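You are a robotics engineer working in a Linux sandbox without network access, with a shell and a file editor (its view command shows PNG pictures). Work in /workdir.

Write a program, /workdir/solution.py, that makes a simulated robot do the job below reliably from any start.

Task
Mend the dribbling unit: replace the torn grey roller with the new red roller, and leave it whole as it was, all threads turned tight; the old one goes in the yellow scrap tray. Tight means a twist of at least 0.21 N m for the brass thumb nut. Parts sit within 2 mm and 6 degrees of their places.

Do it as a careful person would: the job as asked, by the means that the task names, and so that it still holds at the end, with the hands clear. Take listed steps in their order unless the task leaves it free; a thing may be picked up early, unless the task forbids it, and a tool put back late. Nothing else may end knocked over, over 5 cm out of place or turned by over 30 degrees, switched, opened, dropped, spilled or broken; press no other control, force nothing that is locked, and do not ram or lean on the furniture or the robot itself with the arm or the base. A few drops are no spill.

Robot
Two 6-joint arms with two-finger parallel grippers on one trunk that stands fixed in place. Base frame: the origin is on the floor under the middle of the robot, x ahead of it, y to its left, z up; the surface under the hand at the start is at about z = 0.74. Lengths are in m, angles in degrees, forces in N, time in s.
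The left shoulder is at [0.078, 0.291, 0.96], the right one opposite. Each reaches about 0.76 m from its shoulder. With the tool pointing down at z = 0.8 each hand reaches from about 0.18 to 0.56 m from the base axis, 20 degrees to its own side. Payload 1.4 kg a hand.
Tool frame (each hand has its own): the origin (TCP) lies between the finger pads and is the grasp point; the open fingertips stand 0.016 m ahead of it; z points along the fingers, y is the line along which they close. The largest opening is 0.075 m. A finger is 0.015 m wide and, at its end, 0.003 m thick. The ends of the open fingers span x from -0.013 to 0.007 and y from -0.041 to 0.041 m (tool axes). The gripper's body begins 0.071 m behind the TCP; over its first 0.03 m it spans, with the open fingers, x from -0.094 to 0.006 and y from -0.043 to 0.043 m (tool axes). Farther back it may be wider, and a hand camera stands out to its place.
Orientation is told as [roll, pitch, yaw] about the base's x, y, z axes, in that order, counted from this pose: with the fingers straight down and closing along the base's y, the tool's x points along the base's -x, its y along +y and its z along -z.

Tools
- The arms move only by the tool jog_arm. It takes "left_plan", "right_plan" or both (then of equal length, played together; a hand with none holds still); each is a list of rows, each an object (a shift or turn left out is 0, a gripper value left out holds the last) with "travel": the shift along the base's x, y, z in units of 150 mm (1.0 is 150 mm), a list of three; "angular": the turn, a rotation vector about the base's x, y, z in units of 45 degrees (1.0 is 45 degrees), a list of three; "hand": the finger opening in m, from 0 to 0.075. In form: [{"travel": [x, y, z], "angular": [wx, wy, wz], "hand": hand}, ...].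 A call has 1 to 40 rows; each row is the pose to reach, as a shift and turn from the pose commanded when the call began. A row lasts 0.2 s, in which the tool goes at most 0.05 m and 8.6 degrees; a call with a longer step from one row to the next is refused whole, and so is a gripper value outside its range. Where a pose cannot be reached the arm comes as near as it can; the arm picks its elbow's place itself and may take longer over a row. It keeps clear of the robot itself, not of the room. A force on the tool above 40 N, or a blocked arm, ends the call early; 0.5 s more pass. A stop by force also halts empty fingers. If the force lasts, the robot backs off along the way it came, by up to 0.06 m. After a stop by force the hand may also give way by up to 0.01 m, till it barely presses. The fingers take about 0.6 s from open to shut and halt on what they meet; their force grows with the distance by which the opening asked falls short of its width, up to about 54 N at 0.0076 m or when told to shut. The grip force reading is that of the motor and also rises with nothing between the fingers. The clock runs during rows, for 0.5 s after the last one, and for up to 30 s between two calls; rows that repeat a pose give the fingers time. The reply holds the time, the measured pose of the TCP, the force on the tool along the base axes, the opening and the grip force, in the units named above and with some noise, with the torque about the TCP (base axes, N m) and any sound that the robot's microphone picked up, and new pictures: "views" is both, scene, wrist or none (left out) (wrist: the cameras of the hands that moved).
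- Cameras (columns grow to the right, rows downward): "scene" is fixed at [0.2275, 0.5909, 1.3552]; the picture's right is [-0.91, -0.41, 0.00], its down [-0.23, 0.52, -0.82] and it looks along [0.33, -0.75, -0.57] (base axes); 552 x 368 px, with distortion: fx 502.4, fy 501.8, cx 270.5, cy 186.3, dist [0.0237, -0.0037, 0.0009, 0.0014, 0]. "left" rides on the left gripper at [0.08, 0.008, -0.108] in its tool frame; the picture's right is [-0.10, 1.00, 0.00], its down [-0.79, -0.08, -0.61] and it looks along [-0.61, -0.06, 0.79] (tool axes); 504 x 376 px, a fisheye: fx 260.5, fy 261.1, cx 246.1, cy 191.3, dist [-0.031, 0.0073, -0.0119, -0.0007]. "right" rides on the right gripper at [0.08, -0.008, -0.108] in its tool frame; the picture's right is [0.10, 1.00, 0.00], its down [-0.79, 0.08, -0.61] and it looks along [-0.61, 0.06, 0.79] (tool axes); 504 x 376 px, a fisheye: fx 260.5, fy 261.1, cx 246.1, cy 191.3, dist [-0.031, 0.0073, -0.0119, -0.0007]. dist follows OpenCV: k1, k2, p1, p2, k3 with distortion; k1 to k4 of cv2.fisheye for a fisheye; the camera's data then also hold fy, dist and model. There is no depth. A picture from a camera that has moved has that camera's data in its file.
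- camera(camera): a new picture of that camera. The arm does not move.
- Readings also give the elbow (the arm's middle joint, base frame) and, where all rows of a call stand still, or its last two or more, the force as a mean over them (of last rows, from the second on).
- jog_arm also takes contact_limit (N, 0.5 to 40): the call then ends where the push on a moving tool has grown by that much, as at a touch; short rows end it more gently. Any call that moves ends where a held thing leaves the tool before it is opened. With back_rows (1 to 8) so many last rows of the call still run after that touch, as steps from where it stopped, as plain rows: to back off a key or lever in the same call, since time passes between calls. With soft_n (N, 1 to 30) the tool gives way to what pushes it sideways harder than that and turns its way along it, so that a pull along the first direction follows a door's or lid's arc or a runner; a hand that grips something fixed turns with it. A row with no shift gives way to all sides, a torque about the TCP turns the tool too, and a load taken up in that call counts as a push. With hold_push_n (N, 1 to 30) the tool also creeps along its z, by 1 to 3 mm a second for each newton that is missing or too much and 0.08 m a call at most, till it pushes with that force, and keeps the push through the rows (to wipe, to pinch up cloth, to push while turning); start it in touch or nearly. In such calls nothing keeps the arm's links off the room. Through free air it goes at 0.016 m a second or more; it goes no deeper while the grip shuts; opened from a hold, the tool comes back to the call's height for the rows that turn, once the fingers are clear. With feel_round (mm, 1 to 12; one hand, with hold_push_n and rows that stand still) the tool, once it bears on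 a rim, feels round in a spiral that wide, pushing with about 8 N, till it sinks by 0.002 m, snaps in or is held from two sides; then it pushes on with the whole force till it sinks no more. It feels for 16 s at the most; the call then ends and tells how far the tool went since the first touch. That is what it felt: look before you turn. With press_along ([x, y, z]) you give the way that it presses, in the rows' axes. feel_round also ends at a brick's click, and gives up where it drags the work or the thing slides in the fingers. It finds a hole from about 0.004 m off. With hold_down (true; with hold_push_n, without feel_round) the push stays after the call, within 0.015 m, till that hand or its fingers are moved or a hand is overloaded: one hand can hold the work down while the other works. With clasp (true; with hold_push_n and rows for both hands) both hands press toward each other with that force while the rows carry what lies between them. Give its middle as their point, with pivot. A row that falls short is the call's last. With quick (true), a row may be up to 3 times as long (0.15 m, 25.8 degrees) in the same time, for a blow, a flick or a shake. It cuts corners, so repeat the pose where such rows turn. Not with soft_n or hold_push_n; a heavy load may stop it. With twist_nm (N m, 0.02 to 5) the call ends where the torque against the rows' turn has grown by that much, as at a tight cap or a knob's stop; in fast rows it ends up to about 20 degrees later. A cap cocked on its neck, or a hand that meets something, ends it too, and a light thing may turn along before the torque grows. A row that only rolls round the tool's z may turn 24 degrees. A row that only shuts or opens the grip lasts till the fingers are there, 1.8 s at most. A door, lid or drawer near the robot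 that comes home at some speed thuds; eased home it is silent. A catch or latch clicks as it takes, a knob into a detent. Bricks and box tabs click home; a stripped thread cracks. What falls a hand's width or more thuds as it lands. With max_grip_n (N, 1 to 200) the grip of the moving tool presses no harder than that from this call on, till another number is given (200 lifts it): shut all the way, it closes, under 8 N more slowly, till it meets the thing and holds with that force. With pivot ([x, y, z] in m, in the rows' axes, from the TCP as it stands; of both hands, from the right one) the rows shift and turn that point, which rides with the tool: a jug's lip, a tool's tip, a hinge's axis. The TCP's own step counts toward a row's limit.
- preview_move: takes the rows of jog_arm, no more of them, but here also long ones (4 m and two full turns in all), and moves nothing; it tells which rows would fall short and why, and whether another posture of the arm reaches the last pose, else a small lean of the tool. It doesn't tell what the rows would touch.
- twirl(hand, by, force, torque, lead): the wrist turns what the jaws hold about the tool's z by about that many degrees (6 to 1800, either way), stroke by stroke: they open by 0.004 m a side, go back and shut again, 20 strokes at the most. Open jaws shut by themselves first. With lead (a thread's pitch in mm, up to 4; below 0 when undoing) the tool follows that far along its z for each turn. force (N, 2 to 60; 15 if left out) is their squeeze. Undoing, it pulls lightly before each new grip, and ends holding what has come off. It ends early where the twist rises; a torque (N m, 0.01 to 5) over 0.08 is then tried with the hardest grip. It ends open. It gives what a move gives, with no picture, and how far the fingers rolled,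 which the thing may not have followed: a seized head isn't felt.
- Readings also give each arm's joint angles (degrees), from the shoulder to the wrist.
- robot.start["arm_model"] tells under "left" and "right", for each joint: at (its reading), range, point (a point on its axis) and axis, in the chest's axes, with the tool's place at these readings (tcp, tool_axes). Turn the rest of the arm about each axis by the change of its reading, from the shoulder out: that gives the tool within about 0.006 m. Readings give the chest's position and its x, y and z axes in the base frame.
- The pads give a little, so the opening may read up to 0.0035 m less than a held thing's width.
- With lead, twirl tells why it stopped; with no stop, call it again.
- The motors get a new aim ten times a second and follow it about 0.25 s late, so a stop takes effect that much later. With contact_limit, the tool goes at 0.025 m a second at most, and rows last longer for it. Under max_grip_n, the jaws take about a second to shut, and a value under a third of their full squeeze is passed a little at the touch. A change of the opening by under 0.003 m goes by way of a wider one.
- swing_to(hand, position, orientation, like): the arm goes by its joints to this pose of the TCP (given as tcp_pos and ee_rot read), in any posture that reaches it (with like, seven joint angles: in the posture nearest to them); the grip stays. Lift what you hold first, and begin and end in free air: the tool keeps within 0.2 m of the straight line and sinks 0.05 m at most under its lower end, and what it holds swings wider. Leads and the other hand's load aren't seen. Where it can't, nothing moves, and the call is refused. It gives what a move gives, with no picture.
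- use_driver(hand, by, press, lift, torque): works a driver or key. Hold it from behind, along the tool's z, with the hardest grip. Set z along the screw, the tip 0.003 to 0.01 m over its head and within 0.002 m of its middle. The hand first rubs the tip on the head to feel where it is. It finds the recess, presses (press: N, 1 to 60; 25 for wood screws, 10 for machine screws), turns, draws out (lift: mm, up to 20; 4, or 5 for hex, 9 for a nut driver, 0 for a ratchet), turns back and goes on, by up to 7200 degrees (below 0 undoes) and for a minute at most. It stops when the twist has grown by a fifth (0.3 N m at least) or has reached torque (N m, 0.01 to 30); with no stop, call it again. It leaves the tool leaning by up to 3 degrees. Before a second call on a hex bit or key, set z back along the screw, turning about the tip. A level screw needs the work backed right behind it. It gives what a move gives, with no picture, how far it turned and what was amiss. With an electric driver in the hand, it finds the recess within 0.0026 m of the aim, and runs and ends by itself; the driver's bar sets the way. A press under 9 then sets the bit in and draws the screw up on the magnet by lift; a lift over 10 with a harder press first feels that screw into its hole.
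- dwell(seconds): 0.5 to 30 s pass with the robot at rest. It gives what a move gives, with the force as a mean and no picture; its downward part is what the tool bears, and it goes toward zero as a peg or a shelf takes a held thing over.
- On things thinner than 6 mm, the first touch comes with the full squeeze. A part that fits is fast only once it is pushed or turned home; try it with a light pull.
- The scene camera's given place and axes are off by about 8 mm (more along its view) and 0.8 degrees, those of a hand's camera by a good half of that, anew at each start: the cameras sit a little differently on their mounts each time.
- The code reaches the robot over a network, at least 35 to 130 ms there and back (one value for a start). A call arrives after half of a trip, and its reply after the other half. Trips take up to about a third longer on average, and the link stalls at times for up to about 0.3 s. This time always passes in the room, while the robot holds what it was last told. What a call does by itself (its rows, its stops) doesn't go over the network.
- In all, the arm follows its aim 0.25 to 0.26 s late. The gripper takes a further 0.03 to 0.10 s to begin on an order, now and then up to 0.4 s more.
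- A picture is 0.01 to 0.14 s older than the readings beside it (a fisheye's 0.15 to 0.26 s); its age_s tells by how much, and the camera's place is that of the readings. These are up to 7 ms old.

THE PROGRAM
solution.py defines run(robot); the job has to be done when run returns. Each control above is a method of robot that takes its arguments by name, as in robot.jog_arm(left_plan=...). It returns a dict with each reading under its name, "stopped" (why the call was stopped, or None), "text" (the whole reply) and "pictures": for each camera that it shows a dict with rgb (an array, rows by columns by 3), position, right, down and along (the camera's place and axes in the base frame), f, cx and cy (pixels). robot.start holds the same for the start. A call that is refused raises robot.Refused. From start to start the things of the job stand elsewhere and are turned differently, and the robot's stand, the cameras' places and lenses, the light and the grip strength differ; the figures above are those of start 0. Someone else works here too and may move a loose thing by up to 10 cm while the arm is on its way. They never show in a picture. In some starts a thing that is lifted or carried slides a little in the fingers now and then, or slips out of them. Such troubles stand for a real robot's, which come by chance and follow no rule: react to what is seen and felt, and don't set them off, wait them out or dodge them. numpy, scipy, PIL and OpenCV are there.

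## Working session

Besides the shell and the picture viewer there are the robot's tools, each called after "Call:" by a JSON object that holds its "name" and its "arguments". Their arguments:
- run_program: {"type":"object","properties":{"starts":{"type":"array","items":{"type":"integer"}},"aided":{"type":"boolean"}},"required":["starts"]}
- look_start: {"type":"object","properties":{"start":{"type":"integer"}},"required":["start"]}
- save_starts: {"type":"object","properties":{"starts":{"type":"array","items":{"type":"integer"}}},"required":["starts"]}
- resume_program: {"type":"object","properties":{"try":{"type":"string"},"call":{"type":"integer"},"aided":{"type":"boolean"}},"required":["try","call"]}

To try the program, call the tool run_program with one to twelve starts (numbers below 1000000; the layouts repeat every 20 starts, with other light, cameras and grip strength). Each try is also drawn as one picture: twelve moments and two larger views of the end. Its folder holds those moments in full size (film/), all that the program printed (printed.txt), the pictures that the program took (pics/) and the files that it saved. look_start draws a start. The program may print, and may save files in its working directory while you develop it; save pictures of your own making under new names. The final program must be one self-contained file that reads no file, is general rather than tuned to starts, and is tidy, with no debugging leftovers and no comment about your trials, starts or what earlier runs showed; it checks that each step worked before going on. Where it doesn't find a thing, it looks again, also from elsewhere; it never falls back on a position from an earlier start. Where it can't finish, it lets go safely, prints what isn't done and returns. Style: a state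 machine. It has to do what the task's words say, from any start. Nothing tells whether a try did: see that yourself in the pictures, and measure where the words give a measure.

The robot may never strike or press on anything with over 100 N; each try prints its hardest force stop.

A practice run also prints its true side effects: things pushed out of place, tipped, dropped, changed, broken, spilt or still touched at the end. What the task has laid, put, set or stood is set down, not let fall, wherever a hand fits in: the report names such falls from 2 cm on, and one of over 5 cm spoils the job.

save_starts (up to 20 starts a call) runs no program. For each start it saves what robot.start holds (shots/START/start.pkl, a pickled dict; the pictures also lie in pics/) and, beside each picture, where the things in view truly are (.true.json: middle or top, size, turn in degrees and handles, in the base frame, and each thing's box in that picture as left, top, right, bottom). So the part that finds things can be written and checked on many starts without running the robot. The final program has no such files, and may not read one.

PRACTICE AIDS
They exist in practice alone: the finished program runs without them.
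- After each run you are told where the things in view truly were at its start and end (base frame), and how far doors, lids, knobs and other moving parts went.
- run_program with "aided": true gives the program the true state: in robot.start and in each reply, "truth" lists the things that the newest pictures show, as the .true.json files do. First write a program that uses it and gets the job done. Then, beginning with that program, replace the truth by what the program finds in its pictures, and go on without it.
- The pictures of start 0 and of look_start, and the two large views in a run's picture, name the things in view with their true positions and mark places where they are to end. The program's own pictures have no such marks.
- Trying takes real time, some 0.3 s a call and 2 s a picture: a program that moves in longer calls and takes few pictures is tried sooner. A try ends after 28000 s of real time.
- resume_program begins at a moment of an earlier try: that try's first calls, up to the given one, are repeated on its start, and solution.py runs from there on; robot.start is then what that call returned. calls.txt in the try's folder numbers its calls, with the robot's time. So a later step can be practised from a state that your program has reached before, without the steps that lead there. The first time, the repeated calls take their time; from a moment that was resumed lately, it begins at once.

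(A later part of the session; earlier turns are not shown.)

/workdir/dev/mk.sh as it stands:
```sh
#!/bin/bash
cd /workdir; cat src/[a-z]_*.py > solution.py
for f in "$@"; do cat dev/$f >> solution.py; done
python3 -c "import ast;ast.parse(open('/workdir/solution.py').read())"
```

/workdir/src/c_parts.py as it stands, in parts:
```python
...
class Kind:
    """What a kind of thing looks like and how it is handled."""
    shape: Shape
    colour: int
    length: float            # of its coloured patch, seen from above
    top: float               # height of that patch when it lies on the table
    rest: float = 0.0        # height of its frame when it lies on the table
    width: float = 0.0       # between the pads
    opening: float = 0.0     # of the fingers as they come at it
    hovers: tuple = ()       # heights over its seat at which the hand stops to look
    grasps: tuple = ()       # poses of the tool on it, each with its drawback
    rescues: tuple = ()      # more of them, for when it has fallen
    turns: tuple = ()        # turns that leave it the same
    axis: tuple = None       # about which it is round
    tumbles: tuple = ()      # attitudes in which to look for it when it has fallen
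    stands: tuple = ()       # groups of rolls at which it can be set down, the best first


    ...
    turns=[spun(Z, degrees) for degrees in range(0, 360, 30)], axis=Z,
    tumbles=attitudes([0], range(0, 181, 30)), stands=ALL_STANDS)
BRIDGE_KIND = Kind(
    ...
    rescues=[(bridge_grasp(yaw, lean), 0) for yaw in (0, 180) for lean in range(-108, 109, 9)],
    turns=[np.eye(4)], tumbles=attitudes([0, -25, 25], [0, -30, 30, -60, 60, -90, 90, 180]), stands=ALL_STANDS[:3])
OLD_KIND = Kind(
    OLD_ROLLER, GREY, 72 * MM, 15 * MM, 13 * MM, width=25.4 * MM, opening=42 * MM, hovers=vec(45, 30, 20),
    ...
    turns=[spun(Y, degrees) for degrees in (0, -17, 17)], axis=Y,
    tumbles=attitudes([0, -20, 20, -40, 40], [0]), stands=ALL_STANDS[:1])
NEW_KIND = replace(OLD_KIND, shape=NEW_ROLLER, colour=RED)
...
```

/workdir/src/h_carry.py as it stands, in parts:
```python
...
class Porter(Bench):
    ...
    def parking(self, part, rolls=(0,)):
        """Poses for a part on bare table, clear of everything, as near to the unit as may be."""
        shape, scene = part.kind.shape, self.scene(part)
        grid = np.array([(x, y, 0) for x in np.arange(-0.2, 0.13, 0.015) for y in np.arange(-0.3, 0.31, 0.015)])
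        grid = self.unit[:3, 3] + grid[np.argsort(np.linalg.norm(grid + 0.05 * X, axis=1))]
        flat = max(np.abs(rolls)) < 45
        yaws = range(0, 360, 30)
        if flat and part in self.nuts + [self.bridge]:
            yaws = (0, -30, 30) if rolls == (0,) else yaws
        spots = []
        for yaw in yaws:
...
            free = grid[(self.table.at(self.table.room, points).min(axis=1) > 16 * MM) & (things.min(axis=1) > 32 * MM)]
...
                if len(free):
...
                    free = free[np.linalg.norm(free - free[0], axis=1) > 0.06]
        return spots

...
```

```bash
            points = grid[:, None] + apply(spun(Z, yaw), shape.points[::4] * [1, 1, 0])
            things = distance_to(scene, (points + 5 * MM * Z).reshape(-1, 3)).reshape(len(grid), -1)
            free = grid[(self.table.at(self.table.room, points).min(axis=1) > 16 * MM) & (things.min(axis=1) > 32 * MM)]
            for _ in range(5 if rolls == (0,) else 3):
                if len(free):
                    for roll in rolls:
                        attitude = spun(Z, yaw) @ spun(Y, roll)
                        spots.append(shifted(attitude, free[0] - Z * apply(attitude, shape.points)[:, 2].min()))
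                    free = free[np.linalg.norm(free - free[0], axis=1) > 0.06]
        return spots

    def detour(self, part, taking, leaving):
        """Merit, by hand, grasp and free spot, of stopping there for another grasp; and the spots."""
        spots = self.parking(part)
        wanted = [np.isfinite(table) & (table >= np.sort(table, axis=None)[-3]) for table in (taking, leaving)]
        between = self.merits(part, part.kind.grasps, turned(part, spots), wanted[0] | wanted[1])
        between = between.reshape(*taking.shape, len(spots), len(part.kind.turns)).max(axis=3)
        onward = np.minimum(between, leaving[..., None]).max(axis=(0, 1))
        return np.minimum(np.minimum(between, taking[..., None]), onward), spots

    def carry(self, part, places):
        """Takes a part to one of some places, or a step nearer to where a grasp gets it there."""
        grasps, sources = part.kind.grasps, turned(part, [part.frame])
        start = self.merits(part, grasps, sources)
        taking, leaving = start.max(axis=2), self.merits(part, grasps, turned(part, places)).max(axis=2, initial=-np.inf)
        values, by_spot = np.minimum(taking, leaving), None
        if values.max() < 3 and np.isfinite(taking.max()):
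            table, spots = self.detour(part, taking, leaving)
            if table.max(initial=-np.inf) > values.max() + 4:
                values, by_spot = table.max(axis=2), table
        if not np.isfinite(values.max()):
            return self.rescue(part)
        best = self.take(part, grasps, sources, start, values)
        self.put(places if by_spot is None else [spot for spot, value in zip(spots, by_spot[best]) if value > values[best] - 2])

    def rescue(self, part):
        """Takes an awkwardly lying part as it can be had, and sets it down as near to upright as it gets."""
        grasps, sources = part.kind.rescues, turned(part, [part.frame])
        start = self.merits(part, grasps, sources)
        taking = start.max(axis=2)
        for rolls in part.kind.stands:
            places = turned(part, self.parking(part, rolls))
            values = np.minimum(taking, self.merits(part, grasps, places, np.isfinite(taking)).max(axis=2, initial=-np.inf))
            if np.isfinite(values.max()):
                self.take(part, grasps, sources, start, values)
                return self.set_down()
        raise Trouble(f"no hand can take the {part.name} as it lies")

    def take(self, part, grasps, sources, start, values):
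        """Picks a part up with the hand and the grasp of most value, and tells which they are."""
        best = np.unravel_index(np.argmax(values + [[hand is self.hand] for hand in self.hands]), values.shape)
        self.use(self.hands[best[0]])
        part.frame = sources[start[best].argmax()]
        self.pick(part, grasps[best[1]][0])
        return best

    def pick(self, part, grasp):
        hand, kind = self.hand, part.kind
        self.travel(shifted(part.frame @ grasp, Z * HOVER), kind.opening)
        for height, slack in ((18 * MM, 5), (0, 2)):
            view, planned = self.look(part.seated), part.frame
            shifts, turns = ((0.5, 0.5, 0.5), (0.3, 0.3, 0.3)) if part.seated else ((slack, slack, slack / 2), (2, 2, slack))
            if not self.sight(view, part, shifts, turns) or gap(part.frame, planned) > 0.025:
                part.lose()
                raise Trouble(f"the {part.name} is no longer where it was seen")
            if part is self.new and height:
                self.check_gear(view)
            hand.creep(shifted(part.frame @ grasp, Z * height))
        hand.grip(kind.width - 9 * MM)
        self.lift(part, 30 * MM)

    def check_gear(self, view):
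        """Makes sure at which end the new roller has its gear."""
        part, basis = self.new, freedom((2, 2, 2), (1, 1, 2))
        (kept, _), (swapped, frame) = (refit(view, RED, alone(part.kind), part.frame @ spun(Z, half), self.in_view(part),
                                             basis, (7, 3, 3)) for half in (0, 180))
        if swapped > kept:
            part.lies_at(frame)
            raise Trouble("the new roller lies the other way round")

    def lift(self, part, height):
        """Lifts the part that the fingers have shut on, and sees how it sits in them."""
        hand = self.hand
        self.held, self.hold, part.seated = part, inverse(hand.pose) @ part.frame, False
        self.feel_hold()
        hand.rise(height)
        self.see_hold(self.look())

    def holds(self):
        return self.held is not None and abs(self.hand.opening - self.held.kind.width + 1 * MM) < 4 * MM

    def feel_hold(self):
        if not self.holds():
            raise Trouble(f"the fingers do not hold the {self.held.name}")

    def see_hold(self, view, needed=False):
        """Brings up to date how the held part sits between the fingers."""
        self.feel_hold()
        part, tool = self.held, self.hand.pose
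        for basis, reaches in ((freedom((1.5, 1, 1.5), (1, 3, 1), tool), (10, 5, 3, 3)),
                               (freedom((5, 1, 5), (2, 12, 2), tool), (40, 20, 10, 5, 3, 3))):
            sure, frame = refit(view, part.kind.colour, alone(part.kind), tool @ self.hold, self.in_view(part), basis, reaches)
            if sure > 0.33:
                self.hold = inverse(tool) @ frame
                return
        if needed:
            raise Trouble(f"the {part.name} does not show between the fingers")

    def choose(self, places):
        """The best of some places for the held part, as it sits in the fingers now; None if none will do."""
        frames, grasp = turned(self.held, places), inverse(self.hold)
        values = [self.merit(self.hand, self.held, frame @ grasp) - gap(frame @ grasp, self.hand.goal) / 0.03 for frame in frames]
        return frames[int(np.argmax(values))] if np.isfinite(max(values, default=-np.inf)) else None

    def set_down(self):
        """Puts the held part on a free spot, upright if the hand can."""
        for rolls in self.held.kind.stands:
            places = self.parking(self.held, rolls)
            if self.choose(places) is not None:
                return self.put(places)
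        raise Trouble(f"there is no free spot for the {self.held.name}")

    def put(self, places):
        """Sets the held part down in its seat, in the tray or on the table."""
        part, hand, place = self.held, self.hand, self.choose(places)
        if place is None:
            raise Trouble(f"the {part.name} does not get to its place as it is held")
        seating = norm((self.unit @ part.seat - place)[:3, 3]) < 10 * MM
        heights = part.kind.hovers if seating else (35 * MM, 10 * MM)
        self.travel(shifted(place, Z * heights[0]) @ inverse(self.hold))
        view = self.look(seating)
        self.see_hold(view, seating)
        if not seating:
            place = self.confirm(view, place)
        for height in heights[1:]:
            hand.creep(shifted(place, Z * height) @ inverse(self.hold))
            self.see_hold(self.look(seating), seating)
        if seating:
            self.align(place, heights[-1])
        self.lower(place, seating)
        self.release(place, seating)

    def confirm(self, view, place):
        """Sees that the tray, or the bare table, is still under a place; gives the place as it is now."""
        tray, part = self.tray, self.held
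        if self.in_tray(place):
            within = inverse(tray.frame) @ place
            if not self.sight(view, tray, (6, 6, 3), (1, 1, 4), (30, 14, 7, 3)):
                tray.lose()
                raise Trouble("the tray is no longer where it was seen")
            return tray.frame @ within
        self.table.add(view, self.in_view(), shaded=True)
        if self.table.at(self.table.room, apply(place, part.kind.shape.points)).min() < 6 * MM:
            raise Trouble(f"something lies where the {part.name} was to go")
        return place

    def in_tray(self, frame):
        return not self.tray.lost and (np.abs(inverse(self.tray.frame) @ frame)[:3, 3] < vec(50, 75, 30)).all()

    def miss(self, place):
        """How far the held part is from a place, along the table and upward."""
        frame, ends = self.hand.pose @ self.hold, np.outer([-0.4, 0.4], Y) * self.held.kind.length
        errors = apply(frame, ends) - apply(place, ends)
        return np.linalg.norm(errors[:, :2], axis=1).max(), errors[:, 2].mean()

    def align(self, place, height):
        for _ in range(3):
            if self.miss(place)[0] < 1 * MM:
                return
            self.hand.rise(6 * MM)
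            self.hand.creep(shifted(place, Z * height) @ inverse(self.hold))
            self.see_hold(self.look(True), True)

    def lower(self, place, seating):
        """Lets the held part sink onto its place; where it catches on a rim, feels for the way in."""
        hand = self.hand
        try:
            hand.press(int(self.miss(place)[1] / (2 * MM)) + 4)
            for options in ({}, {"feel_round": 3}, {})[:3 if seating else 1]:
                if self.miss(place)[1] > 3 * MM:
                    hand.press(5 if options else min(int(self.miss(place)[1] / (2 * MM)) + 3, 20), **options)
        finally:
            hand.rest()
        self.feel_hold()
        if self.miss(place)[1] > (3.5 if seating else 8) * MM:
            raise Trouble(f"the {self.held.name} does not go down into its place")

    def release(self, place, seating):
        part, hand = self.held, self.hand
        hand.grip(part.kind.width + 11 * MM)
        self.held, part.frame = None, place if seating else hand.pose @ self.hold
        hand.rise(30 * MM)
        if not self.sight(self.look(seating), part, (2, 2, 2), (4, 4, 3), (14, 7, 3, 3)):
            part.lose()
            raise Trouble(f"the {part.name} is not where it was put")
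        if seating and norm((part.frame - place)[:3, 3]) > 2 * MM:
            raise Trouble(f"the {part.name} does not sit in its seat")
        part.seated = seating
        part.lies_at(place if seating else part.frame)
E
python3 - <<'E'
def sub(path, old, new):
    s=open(path).read(); assert s.count(old)==1,(path,old,s.count(old)); open(path,'w').write(s.replace(old,new))
p='/workdir/src/i_job.py'
sub(p,"return self.bench.lift(self.nut)","return self.bench.lift(self.nut, 18 * MM)")
s=open(p).read()
s=s[:s.index('# ------------------------------------------------------------------------- the state machine')]+'''# ------------------------------------------------------------------------- the state machine

State = Enum("State", "SURVEY REMOVE_NUT REMOVE_BRIDGE SCRAP_OLD FIT_NEW FIT_BRIDGE FIT_NUT INSPECT RECOVER GIVE_UP DONE")
TASKS = {State.SURVEY: "find the unit, the new roller and the tray", State.REMOVE_NUT: "take the thumb nuts off",
         State.REMOVE_BRIDGE: "take the bridge off", State.SCRAP_OLD: "put the torn roller in the tray",
         State.FIT_NEW: "fit the new roller", State.FIT_BRIDGE: "put the bridge back",
         State.FIT_NUT: "screw the thumb nuts on tight", State.INSPECT: "look the unit over"}
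TROUBLES, VISITS = 8, 20


class Job:
    """Each state's method does one step and gives the next state; trouble leads to RECOVER."""

    def __init__(self, robot):
        self.bench, self.setbacks = Porter(robot), (Trouble, robot.Refused)
        self.state = self.task = State.SURVEY
        self.troubles, self.visits, self.surveyed = Counter(), Counter(), False

    def run(self):
        while self.state is not State.DONE:
            self.step()

    def step(self):
        if self.state in TASKS:
            self.task = self.state
            self.visits[self.task] += 1
        if self.troubles[self.task] >= TROUBLES or self.visits[self.task] > VISITS:
            self.state = State.GIVE_UP
        try:
            self.state = getattr(self, self.state.name.lower())()
        except self.setbacks as trouble:
            print(f"Trying to {TASKS[self.task]}: {trouble}")
            self.troubles[self.task] += 1
            self.state = State.RECOVER

    def next_state(self):
        """What is to be done next, as things stand."""
        bench = self.bench
        if not self.surveyed:
            return State.SURVEY
        scrapped = bench.in_tray(bench.old.frame)
        if not (bench.new.seated and bench.bridge.seated) and not all(nut.on_table for nut in bench.nuts):
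            return State.REMOVE_NUT
        if not bench.new.seated and not bench.bridge.on_table:
            return State.REMOVE_BRIDGE
        steps = ((scrapped, State.SCRAP_OLD), (bench.new.seated, State.FIT_NEW), (bench.bridge.seated, State.FIT_BRIDGE),
                 (all(nut.tight for nut in bench.nuts), State.FIT_NUT))
        return next((state for done, state in steps if not done), State.INSPECT)

    def survey(self):
        self.bench.calibrate()
        self.bench.survey()
        self.surveyed = True
        return self.next_state()

    def remove_nut(self):
        bench = self.bench
        nut = min((nut for nut in bench.nuts if not nut.on_table), key=lambda nut: nut.seated)
        if nut.seated:
            Spanner(bench, nut).unscrew()
            bench.set_down()
        else:
            bench.carry(nut, bench.parking(nut))
        return self.next_state()

    def remove_bridge(self):
        bench = self.bench
        bench.carry(bench.bridge, bench.parking(bench.bridge))
        return self.next_state()

    def scrap_old(self):
        bench = self.bench
        beds = [upright(vec(0, y, 17), yaw + half) for y in (-17, 17) for yaw in (-35, 0, 35) for half in (0, 180)]
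        bench.carry(bench.old, [bench.tray.frame @ bed for bed in beds])
        return self.next_state()

    def fit(self, part, rise=0.0):
        self.bench.carry(part, [shifted(self.bench.unit @ part.seat, Z * rise)])
        return self.next_state()

    def fit_new(self):
        return self.fit(self.bench.new)

    def fit_bridge(self):
        return self.fit(self.bench.bridge)

    def fit_nut(self):
        nut = min((nut for nut in self.bench.nuts if not nut.tight), key=lambda nut: (nut.on_table, not nut.seated))
        if not nut.seated:
            return self.fit(nut, THREAD_TURNS * PITCH)
        Spanner(self.bench, nut).screw_on()
        nut.tight = True
        return self.next_state()

    def inspect(self):
        """Measures each part's place in the unit, sees the torn roller in the tray, and takes the hands away."""
        bench = self.bench
        for parts in (bench.nuts + [bench.bridge, bench.new], [bench.old]):
            sights = bench.look_closely(bench.unit[:3, 3] + 50 * MM * Z if parts[0].seated else bench.old.frame[:3, 3])
            for part in parts:
                bench.verify(part, sights)
        if self.next_state() is not State.INSPECT:
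            return self.next_state()
        bench.park()
        print("The new roller is in, both thumb nuts are tight and the torn roller lies in the tray.")
        return State.DONE

    def recover(self):
        """Gets clear, sets down what is held, and finds again what was lost."""
        bench = self.bench
        self.get_clear()
        if bench.held:
            bench.see_hold(bench.look())
            bench.set_down()
        for part in bench.parts if self.surveyed else ():
            if part.lost:
                bench.search(part)
        return self.next_state()

    def get_clear(self):
        bench, hand = self.bench, self.bench.hand
        if not bench.holds():
            if bench.held:
                bench.held.frame = hand.pose @ bench.hold
                bench.held.lose()
                bench.held = None
            hand.grip(min(hand.opening + 12 * MM, 0.075))
        hand.rise(max(TABLE_Z + 0.115 - hand.goal[2, 3], 0))

    def give_up(self):
        """Lets go of what is held where it has something under it, takes the hands away and tells what is left."""
        bench = self.bench
        for action in (self.get_clear, lambda: bench.held and bench.set_down(), bench.let_go, bench.park):
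            try:
                action()
            except self.setbacks as trouble:
                print(f"Letting go: {trouble}")
        print("Not done: " + "; ".join(task for state, task in TASKS.items() if state.value >= self.task.value))
        return State.DONE


def run(robot):
    Job(robot).run()
'''
open(p,'w').write(s)
p='/workdir/src/g_bench.py'
sub(p,'''    def examine(self, part, point):
        """Looks at a point closely from two sides, and finds a part near it however it lies."""
        kind, plan = part.kind, self.viewpoints(point)
        if plan is None:
            return False
        self.use(plan[0])
        sights, fits = [], []
        for tool in plan[1]:
            self.travel(tool, 0.075)
            sights.append((self.look(), self.in_view()))
''','''    def look_closely(self, point):
        """Two views of a point from different sides, each with the fingers as they stood."""
        hand, tools = self.viewpoints(point)
        sights = []
        for tool in tools:
            self.use(hand)
            self.travel(tool, 0.075)
            sights.append((self.look(), hand.own()))
        return sights

    def verify(self, part, sights):
        """Checks that a part shows where it belongs; if not, it counts as loose or lost from now on."""
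        home = self.unit @ part.seat if part.seated else part.frame
        slack = 1.5 if part.seated else 6
        fits = [refit(view, part.kind.colour, alone(part.kind), home, self.scene(part) + own,
                      freedom([slack] * 3, [slack] * 3), (12, 6, 3, 3)) for view, own in sights]
        frames = [frame for sure, frame in fits if sure > SURE]
        if not part.seated and frames:
            part.lies_at(frames[0])
        elif not frames:
            part.lose()
            raise Trouble(f"the {part.name} is not where it was left")
        elif min(norm((frame - home)[:3, 3]) for frame in frames) > 1.5 * MM:
            part.frame, part.tight, part.seated = frames[0], False, part in self.nuts

    def examine(self, part, point):
        """Looks at a point closely, and finds a part near it however it lies."""
        kind, fits = part.kind, []
        sights = [(view, self.scene() + own) for view, own in self.look_closely(point)]
''')
sub(p,'''"""The hand, and two poses of it, to see a point from two sides; None if no hand gets there."""''','''"""The hand, and two poses of it, to see a point from two sides; no poses if no hand gets there."""''')
sub(p,'''default=(0, None, None))
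        return (hand, tools) if worth > 2 else None''','''default=(0, None, []))
        return hand, tools if worth > 2 else []''')
s=open('/workdir/src/h_carry.py').read()
s+='''
    def let_go(self):
        """As a last resort, lowers what is held till it bears on something and opens the fingers."""
        if self.held:
            self.hand.press(39)
            self.hand.rest()
            self.hand.grip(self.held.kind.opening)
            self.held = None
            self.hand.rise(HOVER)
'''
open('/workdir/src/h_carry.py','w').write(s)
E
cat > dev/trace.py <<'E'

import pickle,time,traceback,os
np.set_printoptions(precision=2,suppress=True,linewidth=200,formatter={'float':lambda x:'%.1f'%x})
LOG=[];DEV={'calls':0}
def fmt(tw): return np.r_[tw[:3]*1000,np.degrees(tw[3:])]
def pz(T): return 'None' if T is None else '(%.0f %.0f %.1f y%.0f t%.0f)'%(*(T[:3,3]*1000),yaw_of(T),np.degrees(np.arccos(min(abs(T[2,2]),1))) if T[2,2]<-0.5 and DEV.get('tool',1) else tilt_of(T))
def say(*a): print('%4d|'%DEV['calls'],*a,flush=True)
def truths(name):
    return ' '.join('%s y%.0f t%.0f'%((np.array(t['centre'])*1000).round().astype(int),t['yaw'],t.get('tilt',-1)) for t in DEV.get('truth') or [] if t['name']==name and 'centre' in t)
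class Spy:
    def __init__(s,r): s.r=r; s.start=r.start; s.Refused=r.Refused
    def __getattr__(s,k):
        if k.startswith('__'): raise AttributeError(k)
        def f(**kw):
            DEV['calls']+=1; rep=getattr(s.r,k)(**kw)
            if rep.get('truth'): DEV['truth']=rep['truth']
            extra=[l for l in rep['text'].split('\n') if l.startswith(('stopped','left hand','right hand','sound','the mic','heard')) or 'sound' in l or 'microphone' in l]
            if extra: say('   !',k,extra)
            if k=='camera': DEV['pic']=rep['pictures'][kw['camera']]
            return rep
        return f
_look=Hand.look
def look(self):
    view=_look(self); b=DEV['job'].bench
    LOG.append(dict(hand=self.name,call=DEV['calls'],pic=DEV['pic'],read=self.read,angles=self.angles,opening=self.opening,mount=self.mount,truth=DEV.get('truth'),camera=view.camera,view=view,unit=b.unit,frames=[p.frame for p in b.parts],lost=[p.lost for p in b.parts],seated=[p.seated for p in b.parts],held=b.parts.index(b.held) if b.held else None,hold=b.hold))
    return view
Hand.look=look
_learn=Hand.learn
def learn(self,T):
    f=DEV.get('fit'); say('    learn',self.name[0],'%.2f n%.0f'%(f.match,f.count),fmt(difference(T,self.pose))); _learn(self,T)
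Hand.learn=learn
_Fit=Fit.__init__
def fit_init(self,*a,**k): _Fit(self,*a,**k); DEV['fit']=self
Fit.__init__=fit_init
_refit=refit
def refit(view,colour,pieces,frame,*a):
    s,T=_refit(view,colour,pieces,frame,*a); say('    refit c%d %.2f m%.2f'%(colour,s,DEV['fit'].match),'(%.0f %.0f %.1f y%.0f t%.0f)'%(*(T[:3,3]*1000),yaw_of(T),tilt_of(T)),fmt(difference(T,frame))); return s,T
def wrap_method(cls,name,after=None):
    old=getattr(cls,name)
    def f(self,*a,**k):
        t0=time.time()
        try: r=old(self,*a,**k)
        except Exception as e:
            if not isinstance(e,Trouble): say(traceback.format_exc())
            raise
        say(' ',name,after(self,r,*a) if after else '','%.0fs'%(time.time()-t0)); return r
    setattr(cls,name,f)
def hs(h): return '%s %s lag %s o%.1f F%s Tz%.2f'%(h.name[0],pz(h.pose),fmt(difference(h.pose,h.goal))[:3],h.opening*1000,h.force,h.torque[2])
wrap_method(Bench,'travel',lambda s,r,*a:hs(s.hand))
wrap_method(Bench,'examine',lambda s,r,p,x:'%s %s %s %s'%(r,x*1000,pz(p.frame),truths(p.name)))
wrap_method(Hand,'creep',lambda s,r,*a:hs(s))
wrap_method(Hand,'press',lambda s,r,*a:hs(s))
wrap_method(Hand,'rise',lambda s,r,*a:hs(s))
wrap_method(Porter,'lift',lambda s,r,p,h:p.name+' '+truths(p.name))
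wrap_method(Porter,'choose',lambda s,r,*a:pz(r))
wrap_method(Porter,'merits',lambda s,r,*a:str(r.max(axis=(1,2),initial=-np.inf).round(0).tolist()))
wrap_method(Porter,'align',lambda s,r,p,h:str(np.array(s.miss(p))*1000)+truths(s.held.name))
wrap_method(Porter,'lower',lambda s,r,p,x:str(np.array(s.miss(p))*1000)+truths(s.held.name))
wrap_method(Porter,'release',lambda s,r,*a:' | '.join(truths(p.name) for p in s.parts[1:5]))
wrap_method(Spanner,'__init__',lambda s,r,*a:'%s %d %d'%(s.hand.name,s.low,s.high))
wrap_method(Spanner,'stroke',lambda s,r,*a:'%.0f %s h%.1f %s %s'%(r[0]*360,'STOP' if r[1] else '',s.height*1000,hs(s.hand),truths(s.nut.name)))
wrap_method(Spanner,'comes_off',lambda s,r,*a:str(r))
wrap_method(Spanner,'tighten',lambda s,r,*a:'%s %s %s'%(r,hs(s.hand),truths(s.nut.name)))
def snapshot(job):
    b=job.bench
    return dict(job={k:(v.name if isinstance(v,State) else v) for k,v in vars(job).items() if k in ('state','task','surveyed')},unit=b.unit,table=vars(b.table),hand=b.hands.index(b.hand),held=b.parts.index(b.held) if b.held else None,hold=b.hold,
        parts=[{k:v for k,v in vars(p).items() if k!='kind'} for p in b.parts],
        hands=[dict({k:v for k,v in vars(h).items() if k not in ('robot','nominal','linkage','reply')},zero=h.linkage.zero) for h in b.hands])
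def restore(job,robot,path):
    S=pickle.load(open(path,'rb')); b=job.bench
    for k,v in S['job'].items(): setattr(job,k,State[v] if isinstance(v,str) else v)
    b.unit,b.hold,b.hand=S['unit'],S['hold'],b.hands[S['hand']]; vars(b.table).update(S['table']); b.held=None if S['held'] is None else b.parts[S['held']]
    for p,d in zip(b.parts,S['parts']): vars(p).update(d)
    for h,d in zip(b.hands,S['hands']):
        z=d.pop('zero'); vars(h).update(d); h.nominal=Linkage(*h.model); h.linkage=Linkage(*h.model); h.linkage.zero=z
    r=robot.dwell(seconds=0.5)
    for h in b.hands: h.note(r)
_step=Job.step
def step(self):
    if self.surveyed: pickle.dump(snapshot(self),open('ck_%03d_%s.pkl'%(DEV['calls'],self.state.name),'wb'))
    say('==========>',self.state.name,'%.0fs'%(time.time()-DEV['t0'])); _step(self)
Job.step=step
def run(robot):
    DEV['t0']=time.time()
    if 'RESUME' in globals():
        robot.start.setdefault('pictures',{}); S0=pickle.load(open('/workdir/shots/0/start.pkl','rb'))
        spy=Spy(robot); spy.start=S0; job=DEV['job']=Job(spy); restore(job,spy,RESUME); DEV['calls']+=int(os.path.basename(RESUME)[3:6])
    else: job=DEV['job']=Job(Spy(robot))
    try: globals().get('main',Job.run)(job)
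    finally:
        for l in LOG: l['camera']=l.pop('view').camera
        pickle.dump(dict(log=LOG,table=(job.bench.table.room,job.bench.table.height),start={k:v for k,v in robot.start.items() if k!='pictures'}),open('log.pkl','wb'))
E
cd dev; python3 - <<'E'
s=open('dry.py').read()
s=s.replace("def lift(s,part):","def lift(s,part,h):").replace("_lift(s,part)","_lift(s,part,h)").replace("s.bench.lift(s.nut)","s.bench.lift(s.nut,0.03)").replace("Porter.see_hold=lambda s,v:None","Porter.see_hold=lambda s,v,n=0:None; Porter.check_gear=lambda s,v:None; Bench.verify=lambda s,p,x:None")
s=s.replace("B.new.frame=Rt; B.tray.frame=pose([*Tt['centre'][:2],0.74])","B.new.lies_at(Rt); B.tray.lies_at(pose([*Tt['centre'][:2],0.74])); job.surveyed=True").replace("p.frame,p.seated=Ut@p.seat,True","p.frame,p.seated,p.lost=Ut@p.seat,True,False").replace("State.REMOVE_NUTS; Job.run.__globals__['TRIES']=1","State.REMOVE_NUT; Job.run.__globals__['TROUBLES']=1")
open('dry.py','w').write(s)
E
export OMP_NUM_THREADS=1 OPENBLAS_NUM_THREADS=1; python3 dry.py 4 & python3 dry.py 1; wait
```

```text
The new roller is in, both thumb nuts are tight and the torn roller lies in the tray.
4 52s [l -95 25] brass thu l (502 -1 815 y-15 l30) t-0 m4 >(390 21 759 y-15 l30) t-0 m16 [l -85 35] brass thu l (502 102 815 y-5 l30) t-0 m10 >(390 155 759 y-5 l30) t-0 m16 blue clam l (502 50 814 y-0 l30) t-0 m16 >(330 -10 768 y-0 l30) t-0 m16 
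   torn grey r (476 62 785 y90 l33) t-0 m16 >(500 -181 764 y90 l33) t-0 m16 
   new red r l (342 100 761 y-17 l14) t-0 m16 >(476 68 786 y-90 l14) t0 m16 blue clam l (330 -10 768 y-0 l30) t-0 m16 >(502 50 814 y-0 l30) t-0 m16 brass thu l (392 24 759 y-60 l30) t0 m16 >(504 2 821 y-60 l30) t0 m16 [l -95 25] brass thu l (391 158 759 y-30 l30) t-0 m16 >(504 106 821 y-60 l30) t-0 m16 [l -85 35]
The new roller is in, both thumb nuts are tight and the torn roller lies in the tray.
1 69s [l -80 25] brass thu l (552 49 815 y-10 l30) t-0 m4 >(425 -4 759 y-10 l30) t-0 m16 [l -75 45] brass thu l (552 152 815 y5 l30) t-0 m5 >(440 175 759 y5 l30) t-0 m16 blue clam l (552 100 814 y-0 l30) t-0 m16 >(620 280 768 y-0 l30) t-0 m16 
   torn grey r (524 112 785 y90 l37) t-17 m5 >(550 -131 764 y90 l33) t-0 m16 
   new red r l (433 86 761 y-55 l25) t0 m16 >(349 134 761 y-120 l25) t0 m16 
   new red r l (345 128 761 y60 l25) t-0 m16 >(524 119 786 y-90 l30) t17 m12 blue clam l (620 280 768 y-0 l30) t-0 m16 >(552 100 814 y-0 l30) t-0 m16 brass thu l (426 -2 759 y-30 l30) t-0 m16 >(554 52 821 y-60 l30) t0 m15 [l -75 25] brass thu l (441 178 759 y-30 l30) t0 m16 >(554 156 821 y-60 l30) t0 m16 [l -75 45]
```

```bash
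cd /workdir && python3 - <<'E'
def sub(path, old, new):
    s=open(path).read(); assert s.count(old)==1,(path,old,s.count(old)); open(path,'w').write(s.replace(old,new))
sub('src/h_carry.py','np.arange(-0.2, 0.13, 0.015)','np.arange(-0.21, 0.04, 0.015)')
sub('src/h_carry.py','''        flat = max(np.abs(rolls)) < 45
        yaws = range(0, 360, 30)
        if flat and part in self.nuts + [self.bridge]:
            yaws = (0, -30, 30) if rolls == (0,) else yaws
        spots = []
        for yaw in yaws:''','''        spots = []
        for yaw in part.kind.yaws if rolls == (0,) else range(0, 360, 30):''')
sub('src/c_parts.py','''    stands: tuple = () ''','''    yaws: tuple = ()         # at which it is laid aside
    stands: tuple = () ''')
sub('src/c_parts.py',"range(0, 181, 30)), stands","range(0, 181, 30)), yaws=[0], stands")
sub('src/c_parts.py',"-90, 90, 180]), stands","-90, 90, 180]),\n    yaws=(0, -30, 30, -60, 60), stands")
sub('src/c_parts.py',"-40, 40], [0]), stands","-40, 40], [0]), yaws=range(0, 360, 30), stands")
E
dev/mk.sh trace.py
```

```text
(no output)
```

Call:
{"name": "run_program", "arguments": {"starts": [4,6], "aided": true}}

```text
start 4: the program ran to its end; ended at 1427 s after 640 calls; force stops 0; side effects: none; picture: runs/023_start4/film.png
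truly, at the start (base frame, m): new red roller middle [0.359, 0.095, 0.753], turned -17.0 degrees; blue clamp bridge middle [0.491, 0.05, 0.797], turned -90.0 degrees; brass thumb nut middle [0.507, 0.102, 0.803], turned -90.0 degrees; brass thumb nut middle [0.507, -0.002, 0.803], turned -90.0 degrees; torn grey roller middle [0.476, 0.05, 0.778], turned -90.0 degrees; yellow scrap tray top [0.5, -0.21, 0.744], turned -90.0 degrees; yellow scrap tray middle [0.5, -0.21, 0.757], turned -90.0 degrees; sponge middle [0.24, 0.27, 0.756]; orange ball middle [0.49, 0.4, 0.765], turned -90.0 degrees
truly, at the end (base frame, m): new red roller middle [0.476, 0.05, 0.778], turned -90.0 degrees; blue clamp bridge middle [0.492, 0.049, 0.797], turned -90.0 degrees; brass thumb nut middle [0.507, 0.102, 0.803], turned 104.0 degrees; brass thumb nut middle [0.507, -0.002, 0.803], turned 87.0 degrees; torn grey roller middle [0.502, -0.191, 0.757], turned -91.0 degrees; yellow scrap tray top [0.5, -0.21, 0.744], turned -90.0 degrees; sponge middle [0.24, 0.27, 0.756]; orange ball middle [0.49, 0.4, 0.765], turned -90.0 degrees; yellow scrap tray middle [0.5, -0.21, 0.757], turned -90.0 degrees
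2 t0 [507  -2 803] y87 t0 7s
 611|   stroke 121  h0.6 l (510 108 815.3 y-85 t29) lag [-0.6 1.4 -1.0] o26.1 F[4.3 -0.9 3.0] Tz-0.02 [507 102 804] y-11 t0 [507  -2 803] y87 t0 7s
 614|   stroke 121  h0.3 l (510 108 814.8 y-85 t29) lag [-0.5 1.4 -1.1] o26.5 F[-2.6 -1.1 0.6] Tz-0.02 [507 102 803] y-132 t0 [507  -2 803] y87 t0 7s
 617|    ! jog_arm ['stopped in row 11 (left hand): the torque grew by the amount asked; the commanded pose is now the measured one']
 618|   stroke 114 STOP h0.0 l (509 107 815.5 y-78 t30) lag [0.1 -0.1 -0.0] o27.0 F[-0.6 -0.4 0.8] Tz0.03 [507 102 803] y112 t0 [507  -2 803] y87 t0 8s
 623|   tighten True l (507 101 815.7 y21 t30) lag [0.0 0.9 0.4] o26.8 F[3.9 -3.4 0.8] Tz0.56 [507 102 803] y105 t0 [507  -2 803] y87 t0 7s
 626|   rise l (507 101 845.4 y21 t30) lag [0.1 0.3 0.2] o37.6 F[3.5 -3.1 -1.1] Tz0.01 1s
 626| ==========> INSPECT 1408s
 627|   travel l (494 48 875.4 y-82 t22) lag [-0.8 -1.3 0.5] o74.8 F[-4.0 1.3 -0.5] Tz0.00 2s
 629|     learn l 0.49 n351 [-0.5 0.2 1.2 0.2 -0.2 0.1]
 630|   travel l (495 49 873.7 y-21 t22) lag [-0.1 -0.4 -1.3] o74.8 F[2.1 -1.5 -0.6] Tz0.02 2s
 632|     learn l 0.54 n421 [0.2 1.0 -0.2 0.0 -0.1 -0.0]
 632|     refit c5 0.58 m0.68 (512 -2 795.8 y1 t0) [-0.1 0.3 -0.2 0.3 0.0 -0.0]
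 632|     refit c5 0.60 m0.70 (512 -3 795.6 y1 t0) [-0.2 0.1 -0.4 0.1 0.1 -0.0]
 632|     refit c5 0.40 m0.46 (511 101 795.6 y1 t0) [0.0 0.1 -0.4 -0.3 0.0 -0.0]
 632|     refit c5 0.52 m0.59 (511 102 795.5 y1 t0) [0.0 0.3 -0.5 0.0 0.4 -0.0]
 632|     refit c4 0.50 m0.53 (513 49 786.6 y1 t2) [0.6 -0.6 0.6 0.1 -1.5 0.1]
 632|     refit c4 0.57 m0.68 (513 49 785.5 y0 t1) [0.9 -0.7 -0.5 -0.7 -0.2 -0.5]
 632|     refit c6 0.54 m0.57 (480 49 777.1 y1 t1) [-0.6 0.2 -0.9 0.8 0.0 0.1]
 632|     refit c6 0.54 m0.55 (481 49 775.9 y1 t0) [0.4 0.1 -2.1 0.4 0.0 -0.0]
 633|   travel l (239 360 970.9 y-0 t5) lag [-1.1 -0.3 0.9] o74.8 F[-1.3 -0.7 -2.0] Tz0.04 4s
 634|   travel r (510 -199 851.4 y-69 t22) lag [-0.1 -1.3 1.4] o74.9 F[-4.5 -2.2 -0.2] Tz-0.01 2s
 637|   travel r (508 -198 850.0 y-8 t22) lag [-2.0 -0.1 0.0] o74.9 F[3.7 1.7 -0.4] Tz-0.04 1s
 639|     learn r 0.61 n214 [0.8 2.9 3.4 -0.5 -0.2 0.3]
 639|     refit c3 0.33 m0.39 (506 -199 754.6 y1 t4) [-4.0 -1.3 3.1 3.7 -0.0 1.2]
 639|     refit c3 0.32 m0.40 (512 -193 757.7 y0 t0) [1.1 4.6 6.2 -0.3 -0.0 0.5]
 640|   travel r (237 -360 970.7 y0 t5) lag [-3.5 0.0 0.7] o74.9 F[1.5 -0.5 0.6] Tz0.00 3s
The new roller is in, both thumb nuts are tight and the torn roller lies in the tray.

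start 6: the program ran to its end; ended at 5196 s after 2458 calls; force stops 0; side effects: none; picture: runs/023_start6/film.png
truly, at the start (base frame, m): new red roller middle [0.413, 0.152, 0.753], turned 95.0 degrees; blue clamp bridge middle [0.491, -0.05, 0.797], turned -90.0 degrees; brass thumb nut middle [0.507, 0.002, 0.803], turned -90.0 degrees; brass thumb nut middle [0.507, -0.102, 0.803], turned -90.0 degrees; torn grey roller middle [0.476, -0.05, 0.778], turned -90.0 degrees; yellow scrap tray top [0.5, -0.31, 0.744], turned -90.0 degrees; sponge middle [0.24, 0.17, 0.756]; yellow scrap tray middle [0.5, -0.31, 0.757], turned -90.0 degrees; orange ball middle [0.49, 0.3, 0.765], turned -90.0 degrees
truly, at the end (base frame, m): new red roller middle [0.476, -0.05, 0.778], turned -90.0 degrees; blue clamp bridge middle [0.491, -0.05, 0.797], turned -90.0 degrees; brass thumb nut middle [0.507, 0.002, 0.803], turned 43.0 degrees; brass thumb nut middle [0.507, -0.102, 0.803], turned -107.0 degrees; torn grey roller middle [0.497, -0.294, 0.757], turned -90.0 degrees; yellow scrap tray top [0.5, -0.31, 0.744], turned -90.0 degrees; sponge middle [0.24, 0.17, 0.756]; orange ball middle [0.49, 0.3, 0.765], turned -90.0 degrees; yellow scrap tray middle [0.5, -0.31, 0.757], turned -90.0 degrees
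lag [0.1 -0.3 -0.7] o26.5 F[1.8 2.0 1.0] Tz-0.04 [507   2 804] y50 t0 [ 507 -102  803] y-107 t0 10s
2429|   stroke 121  h0.0 r (523 7 814.6 y-21 t30) lag [0.1 -0.1 -0.9] o26.5 F[-5.5 -6.0 0.2] Tz0.03 [507   2 804] y-70 t0 [ 507 -102  803] y-107 t0 11s
2432|   stroke 121  h0.0 r (523 7 813.7 y-22 t30) lag [0.5 -0.4 -1.5] o26.7 F[-6.7 -6.4 0.1] Tz0.05 [507   2 803] y169 t0 [ 507 -102  803] y-107 t0 13s
2435|    ! jog_arm ['stopped in row 12 (right hand): the torque grew by the amount asked; the commanded pose is now the measured one']
2436|   stroke 115 STOP h0.0 r (523 6 814.4 y-15 t31) lag [0.1 0.0 -0.1] o25.6 F[0.1 0.9 0.1] Tz0.03 [507   2 803] y53 t0 [ 507 -102  803] y-107 t0 12s
2442|   tighten True r (526 2 814.5 y81 t30) lag [-0.7 1.1 -0.8] o25.9 F[3.1 0.9 -0.1] Tz0.42 [507   2 803] y43 t0 [ 507 -102  803] y-107 t0 11s
2445|   rise r (527 -0 845.1 y79 t30) lag [1.0 -0.0 1.1] o38.0 F[3.4 1.3 -0.2] Tz0.00 2s
2445| ==========> INSPECT 5302s
2446|   travel r (513 -49 873.2 y-15 t22) lag [-1.5 -0.8 -1.8] o74.9 F[5.7 3.7 0.6] Tz-0.01 3s
2448|     learn r 0.61 n505 [-0.1 0.8 -0.2 -0.1 -0.2 -0.2]
2449|   travel r (515 -47 874.8 y46 t22) lag [1.1 0.3 -0.2] o74.9 F[-2.0 0.0 -1.6] Tz-0.03 2s
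2451|     learn r 0.58 n454 [-0.5 0.6 0.3 0.0 -0.1 -0.1]
2451|     refit c5 0.59 m0.69 (535 -98 795.9 y4 t1) [-0.1 -0.1 -0.1 0.2 0.5 -0.0]
2451|     refit c5 0.55 m0.61 (535 -99 795.6 y4 t0) [0.2 -0.2 -0.4 -0.2 0.0 0.0]
2451|     refit c5 0.56 m0.63 (528 5 795.9 y4 t1) [0.1 -0.0 -0.1 0.0 0.5 0.0]
2451|     refit c5 0.56 m0.68 (527 5 796.1 y4 t0) [-0.0 -0.4 0.1 -0.2 0.0 0.0]
2451|     refit c4 0.62 m0.63 (532 -47 785.8 y4 t1) [0.2 -0.1 -0.2 -0.5 0.1 -0.4]
2451|     refit c4 0.55 m0.56 (532 -45 785.4 y4 t1) [0.4 1.1 -0.6 -0.6 -0.6 -0.4]
2451|     refit c6 0.67 m0.67 (501 -49 775.7 y4 t0) [1.0 0.1 -2.3 0.5 0.0 0.1]
2451|     refit c6 0.68 m0.69 (501 -48 776.8 y3 t2) [0.4 0.5 -1.2 -1.6 -0.1 -0.8]
2452|   travel r (536 -293 848.1 y-77 t22) lag [-2.9 -2.0 -1.9] o74.9 F[1.0 0.7 0.7] Tz-0.02 4s
2455|   travel r (540 -291 849.6 y-15 t22) lag [0.2 0.3 -0.4] o74.9 F[2.1 0.2 -2.3] Tz-0.01 2s
2457|     learn r 0.74 n154 [-0.3 -0.5 0.9 0.0 -0.1 0.0]
2457|     refit c3 0.38 m0.45 (540 -292 755.0 y4 t0) [0.1 -0.8 -0.2 -0.1 -0.0 -0.1]
2457|     refit c3 0.36 m0.43 (540 -292 755.9 y4 t0) [0.7 -0.6 0.7 -0.2 -0.0 0.2]
2458|   travel r (237 -360 970.0 y0 t4) lag [-2.8 -0.6 0.0] o74.9 F[-0.1 0.8 0.1] Tz-0.02 3s
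The new roller is in, both thumb nuts are tight and the torn roller lies in the tray.
```

```bash
cd /workdir; ls; ls runs | tail -8; wc -l src/*.py; grep -n "=====>\|Trying" runs/023_start6/printed.txt | cut -c1-200 | head -80
```

```text
ckpt
dev
pics
runs
shots
solution.py
src
src_old1
src_old2
start0
v
021_start16
021_start17
021_start18
021_start19
022_start2
022_start7
023_start4
023_start6
  106 src/a_geo.py
  144 src/b_model.py
  153 src/c_parts.py
  220 src/d_vis.py
  240 src/e_arm.py
  153 src/f_find.py
  237 src/g_bench.py
  249 src/h_carry.py
  272 src/i_job.py
 1774 total
1:   0| ==========> SURVEY 0s
46:  29| ==========> REMOVE_NUT 75s
93: 117| ==========> REMOVE_NUT 280s
140: 205| ==========> REMOVE_BRIDGE 505s
167: 228| ==========> SCRAP_OLD 560s
193: 251| ==========> FIT_NEW 622s
222: 275| ==========> FIT_NEW 696s
241:Trying to fit the new roller: stopped in row 9 (right hand): the held thing left the tool; the commanded pose is now the measured one
242: 289| ==========> RECOVER 728s
277: 299| ==========> FIT_NEW 763s
319: 334| ==========> FIT_BRIDGE 848s
353: 362| ==========> FIT_NUT 922s
384: 388| ==========> FIT_NUT 977s
413: 465| ==========> FIT_NUT 1152s
419:Trying to screw the thumb nuts on tight: the brass thumb nut is no longer where it was seen
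420: 468| ==========> RECOVER 1160s
458: 478| ==========> FIT_NUT 1194s
502: 517| ==========> FIT_NUT 1269s
551: 842| ==========> INSPECT 1710s
569: 854| ==========> REMOVE_NUT 1737s
616: 942| ==========> REMOVE_NUT 1924s
673:1039| ==========> REMOVE_BRIDGE 2219s
700:1062| ==========> FIT_NEW 2299s
734:1089| ==========> FIT_BRIDGE 2366s
765:1115| ==========> FIT_NUT 2430s
808:1153| ==========> FIT_NUT 2519s
836:1230| ==========> FIT_NUT 2761s
882:1270| ==========> FIT_NUT 2853s
918:1443| ==========> INSPECT 3228s
936:1455| ==========> REMOVE_NUT 3259s
983:1543| ==========> REMOVE_NUT 3459s
1032:1630| ==========> REMOVE_BRIDGE 3637s
1059:1653| ==========> FIT_NEW 3684s
1092:1679| ==========> FIT_BRIDGE 3728s
1135:1717| ==========> FIT_NUT 3786s
1166:1743| ==========> FIT_NUT 3831s
1194:1822| ==========> FIT_NUT 4001s
1225:1848| ==========> FIT_NUT 4047s
1254:1929| ==========> INSPECT 4229s
1272:1941| ==========> REMOVE_NUT 4252s
1319:2029| ==========> REMOVE_NUT 4441s
1366:2117| ==========> REMOVE_BRIDGE 4627s
1393:2140| ==========> FIT_NEW 4675s
1427:2167| ==========> FIT_BRIDGE 4721s
1471:2206| ==========> FIT_NUT 4791s
1502:2232| ==========> FIT_NUT 4833s
1532:2325| ==========> FIT_NUT 5015s
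1575:2363| ==========> FIT_NUT 5080s
1605:2445| ==========> INSPECT 5302s
```

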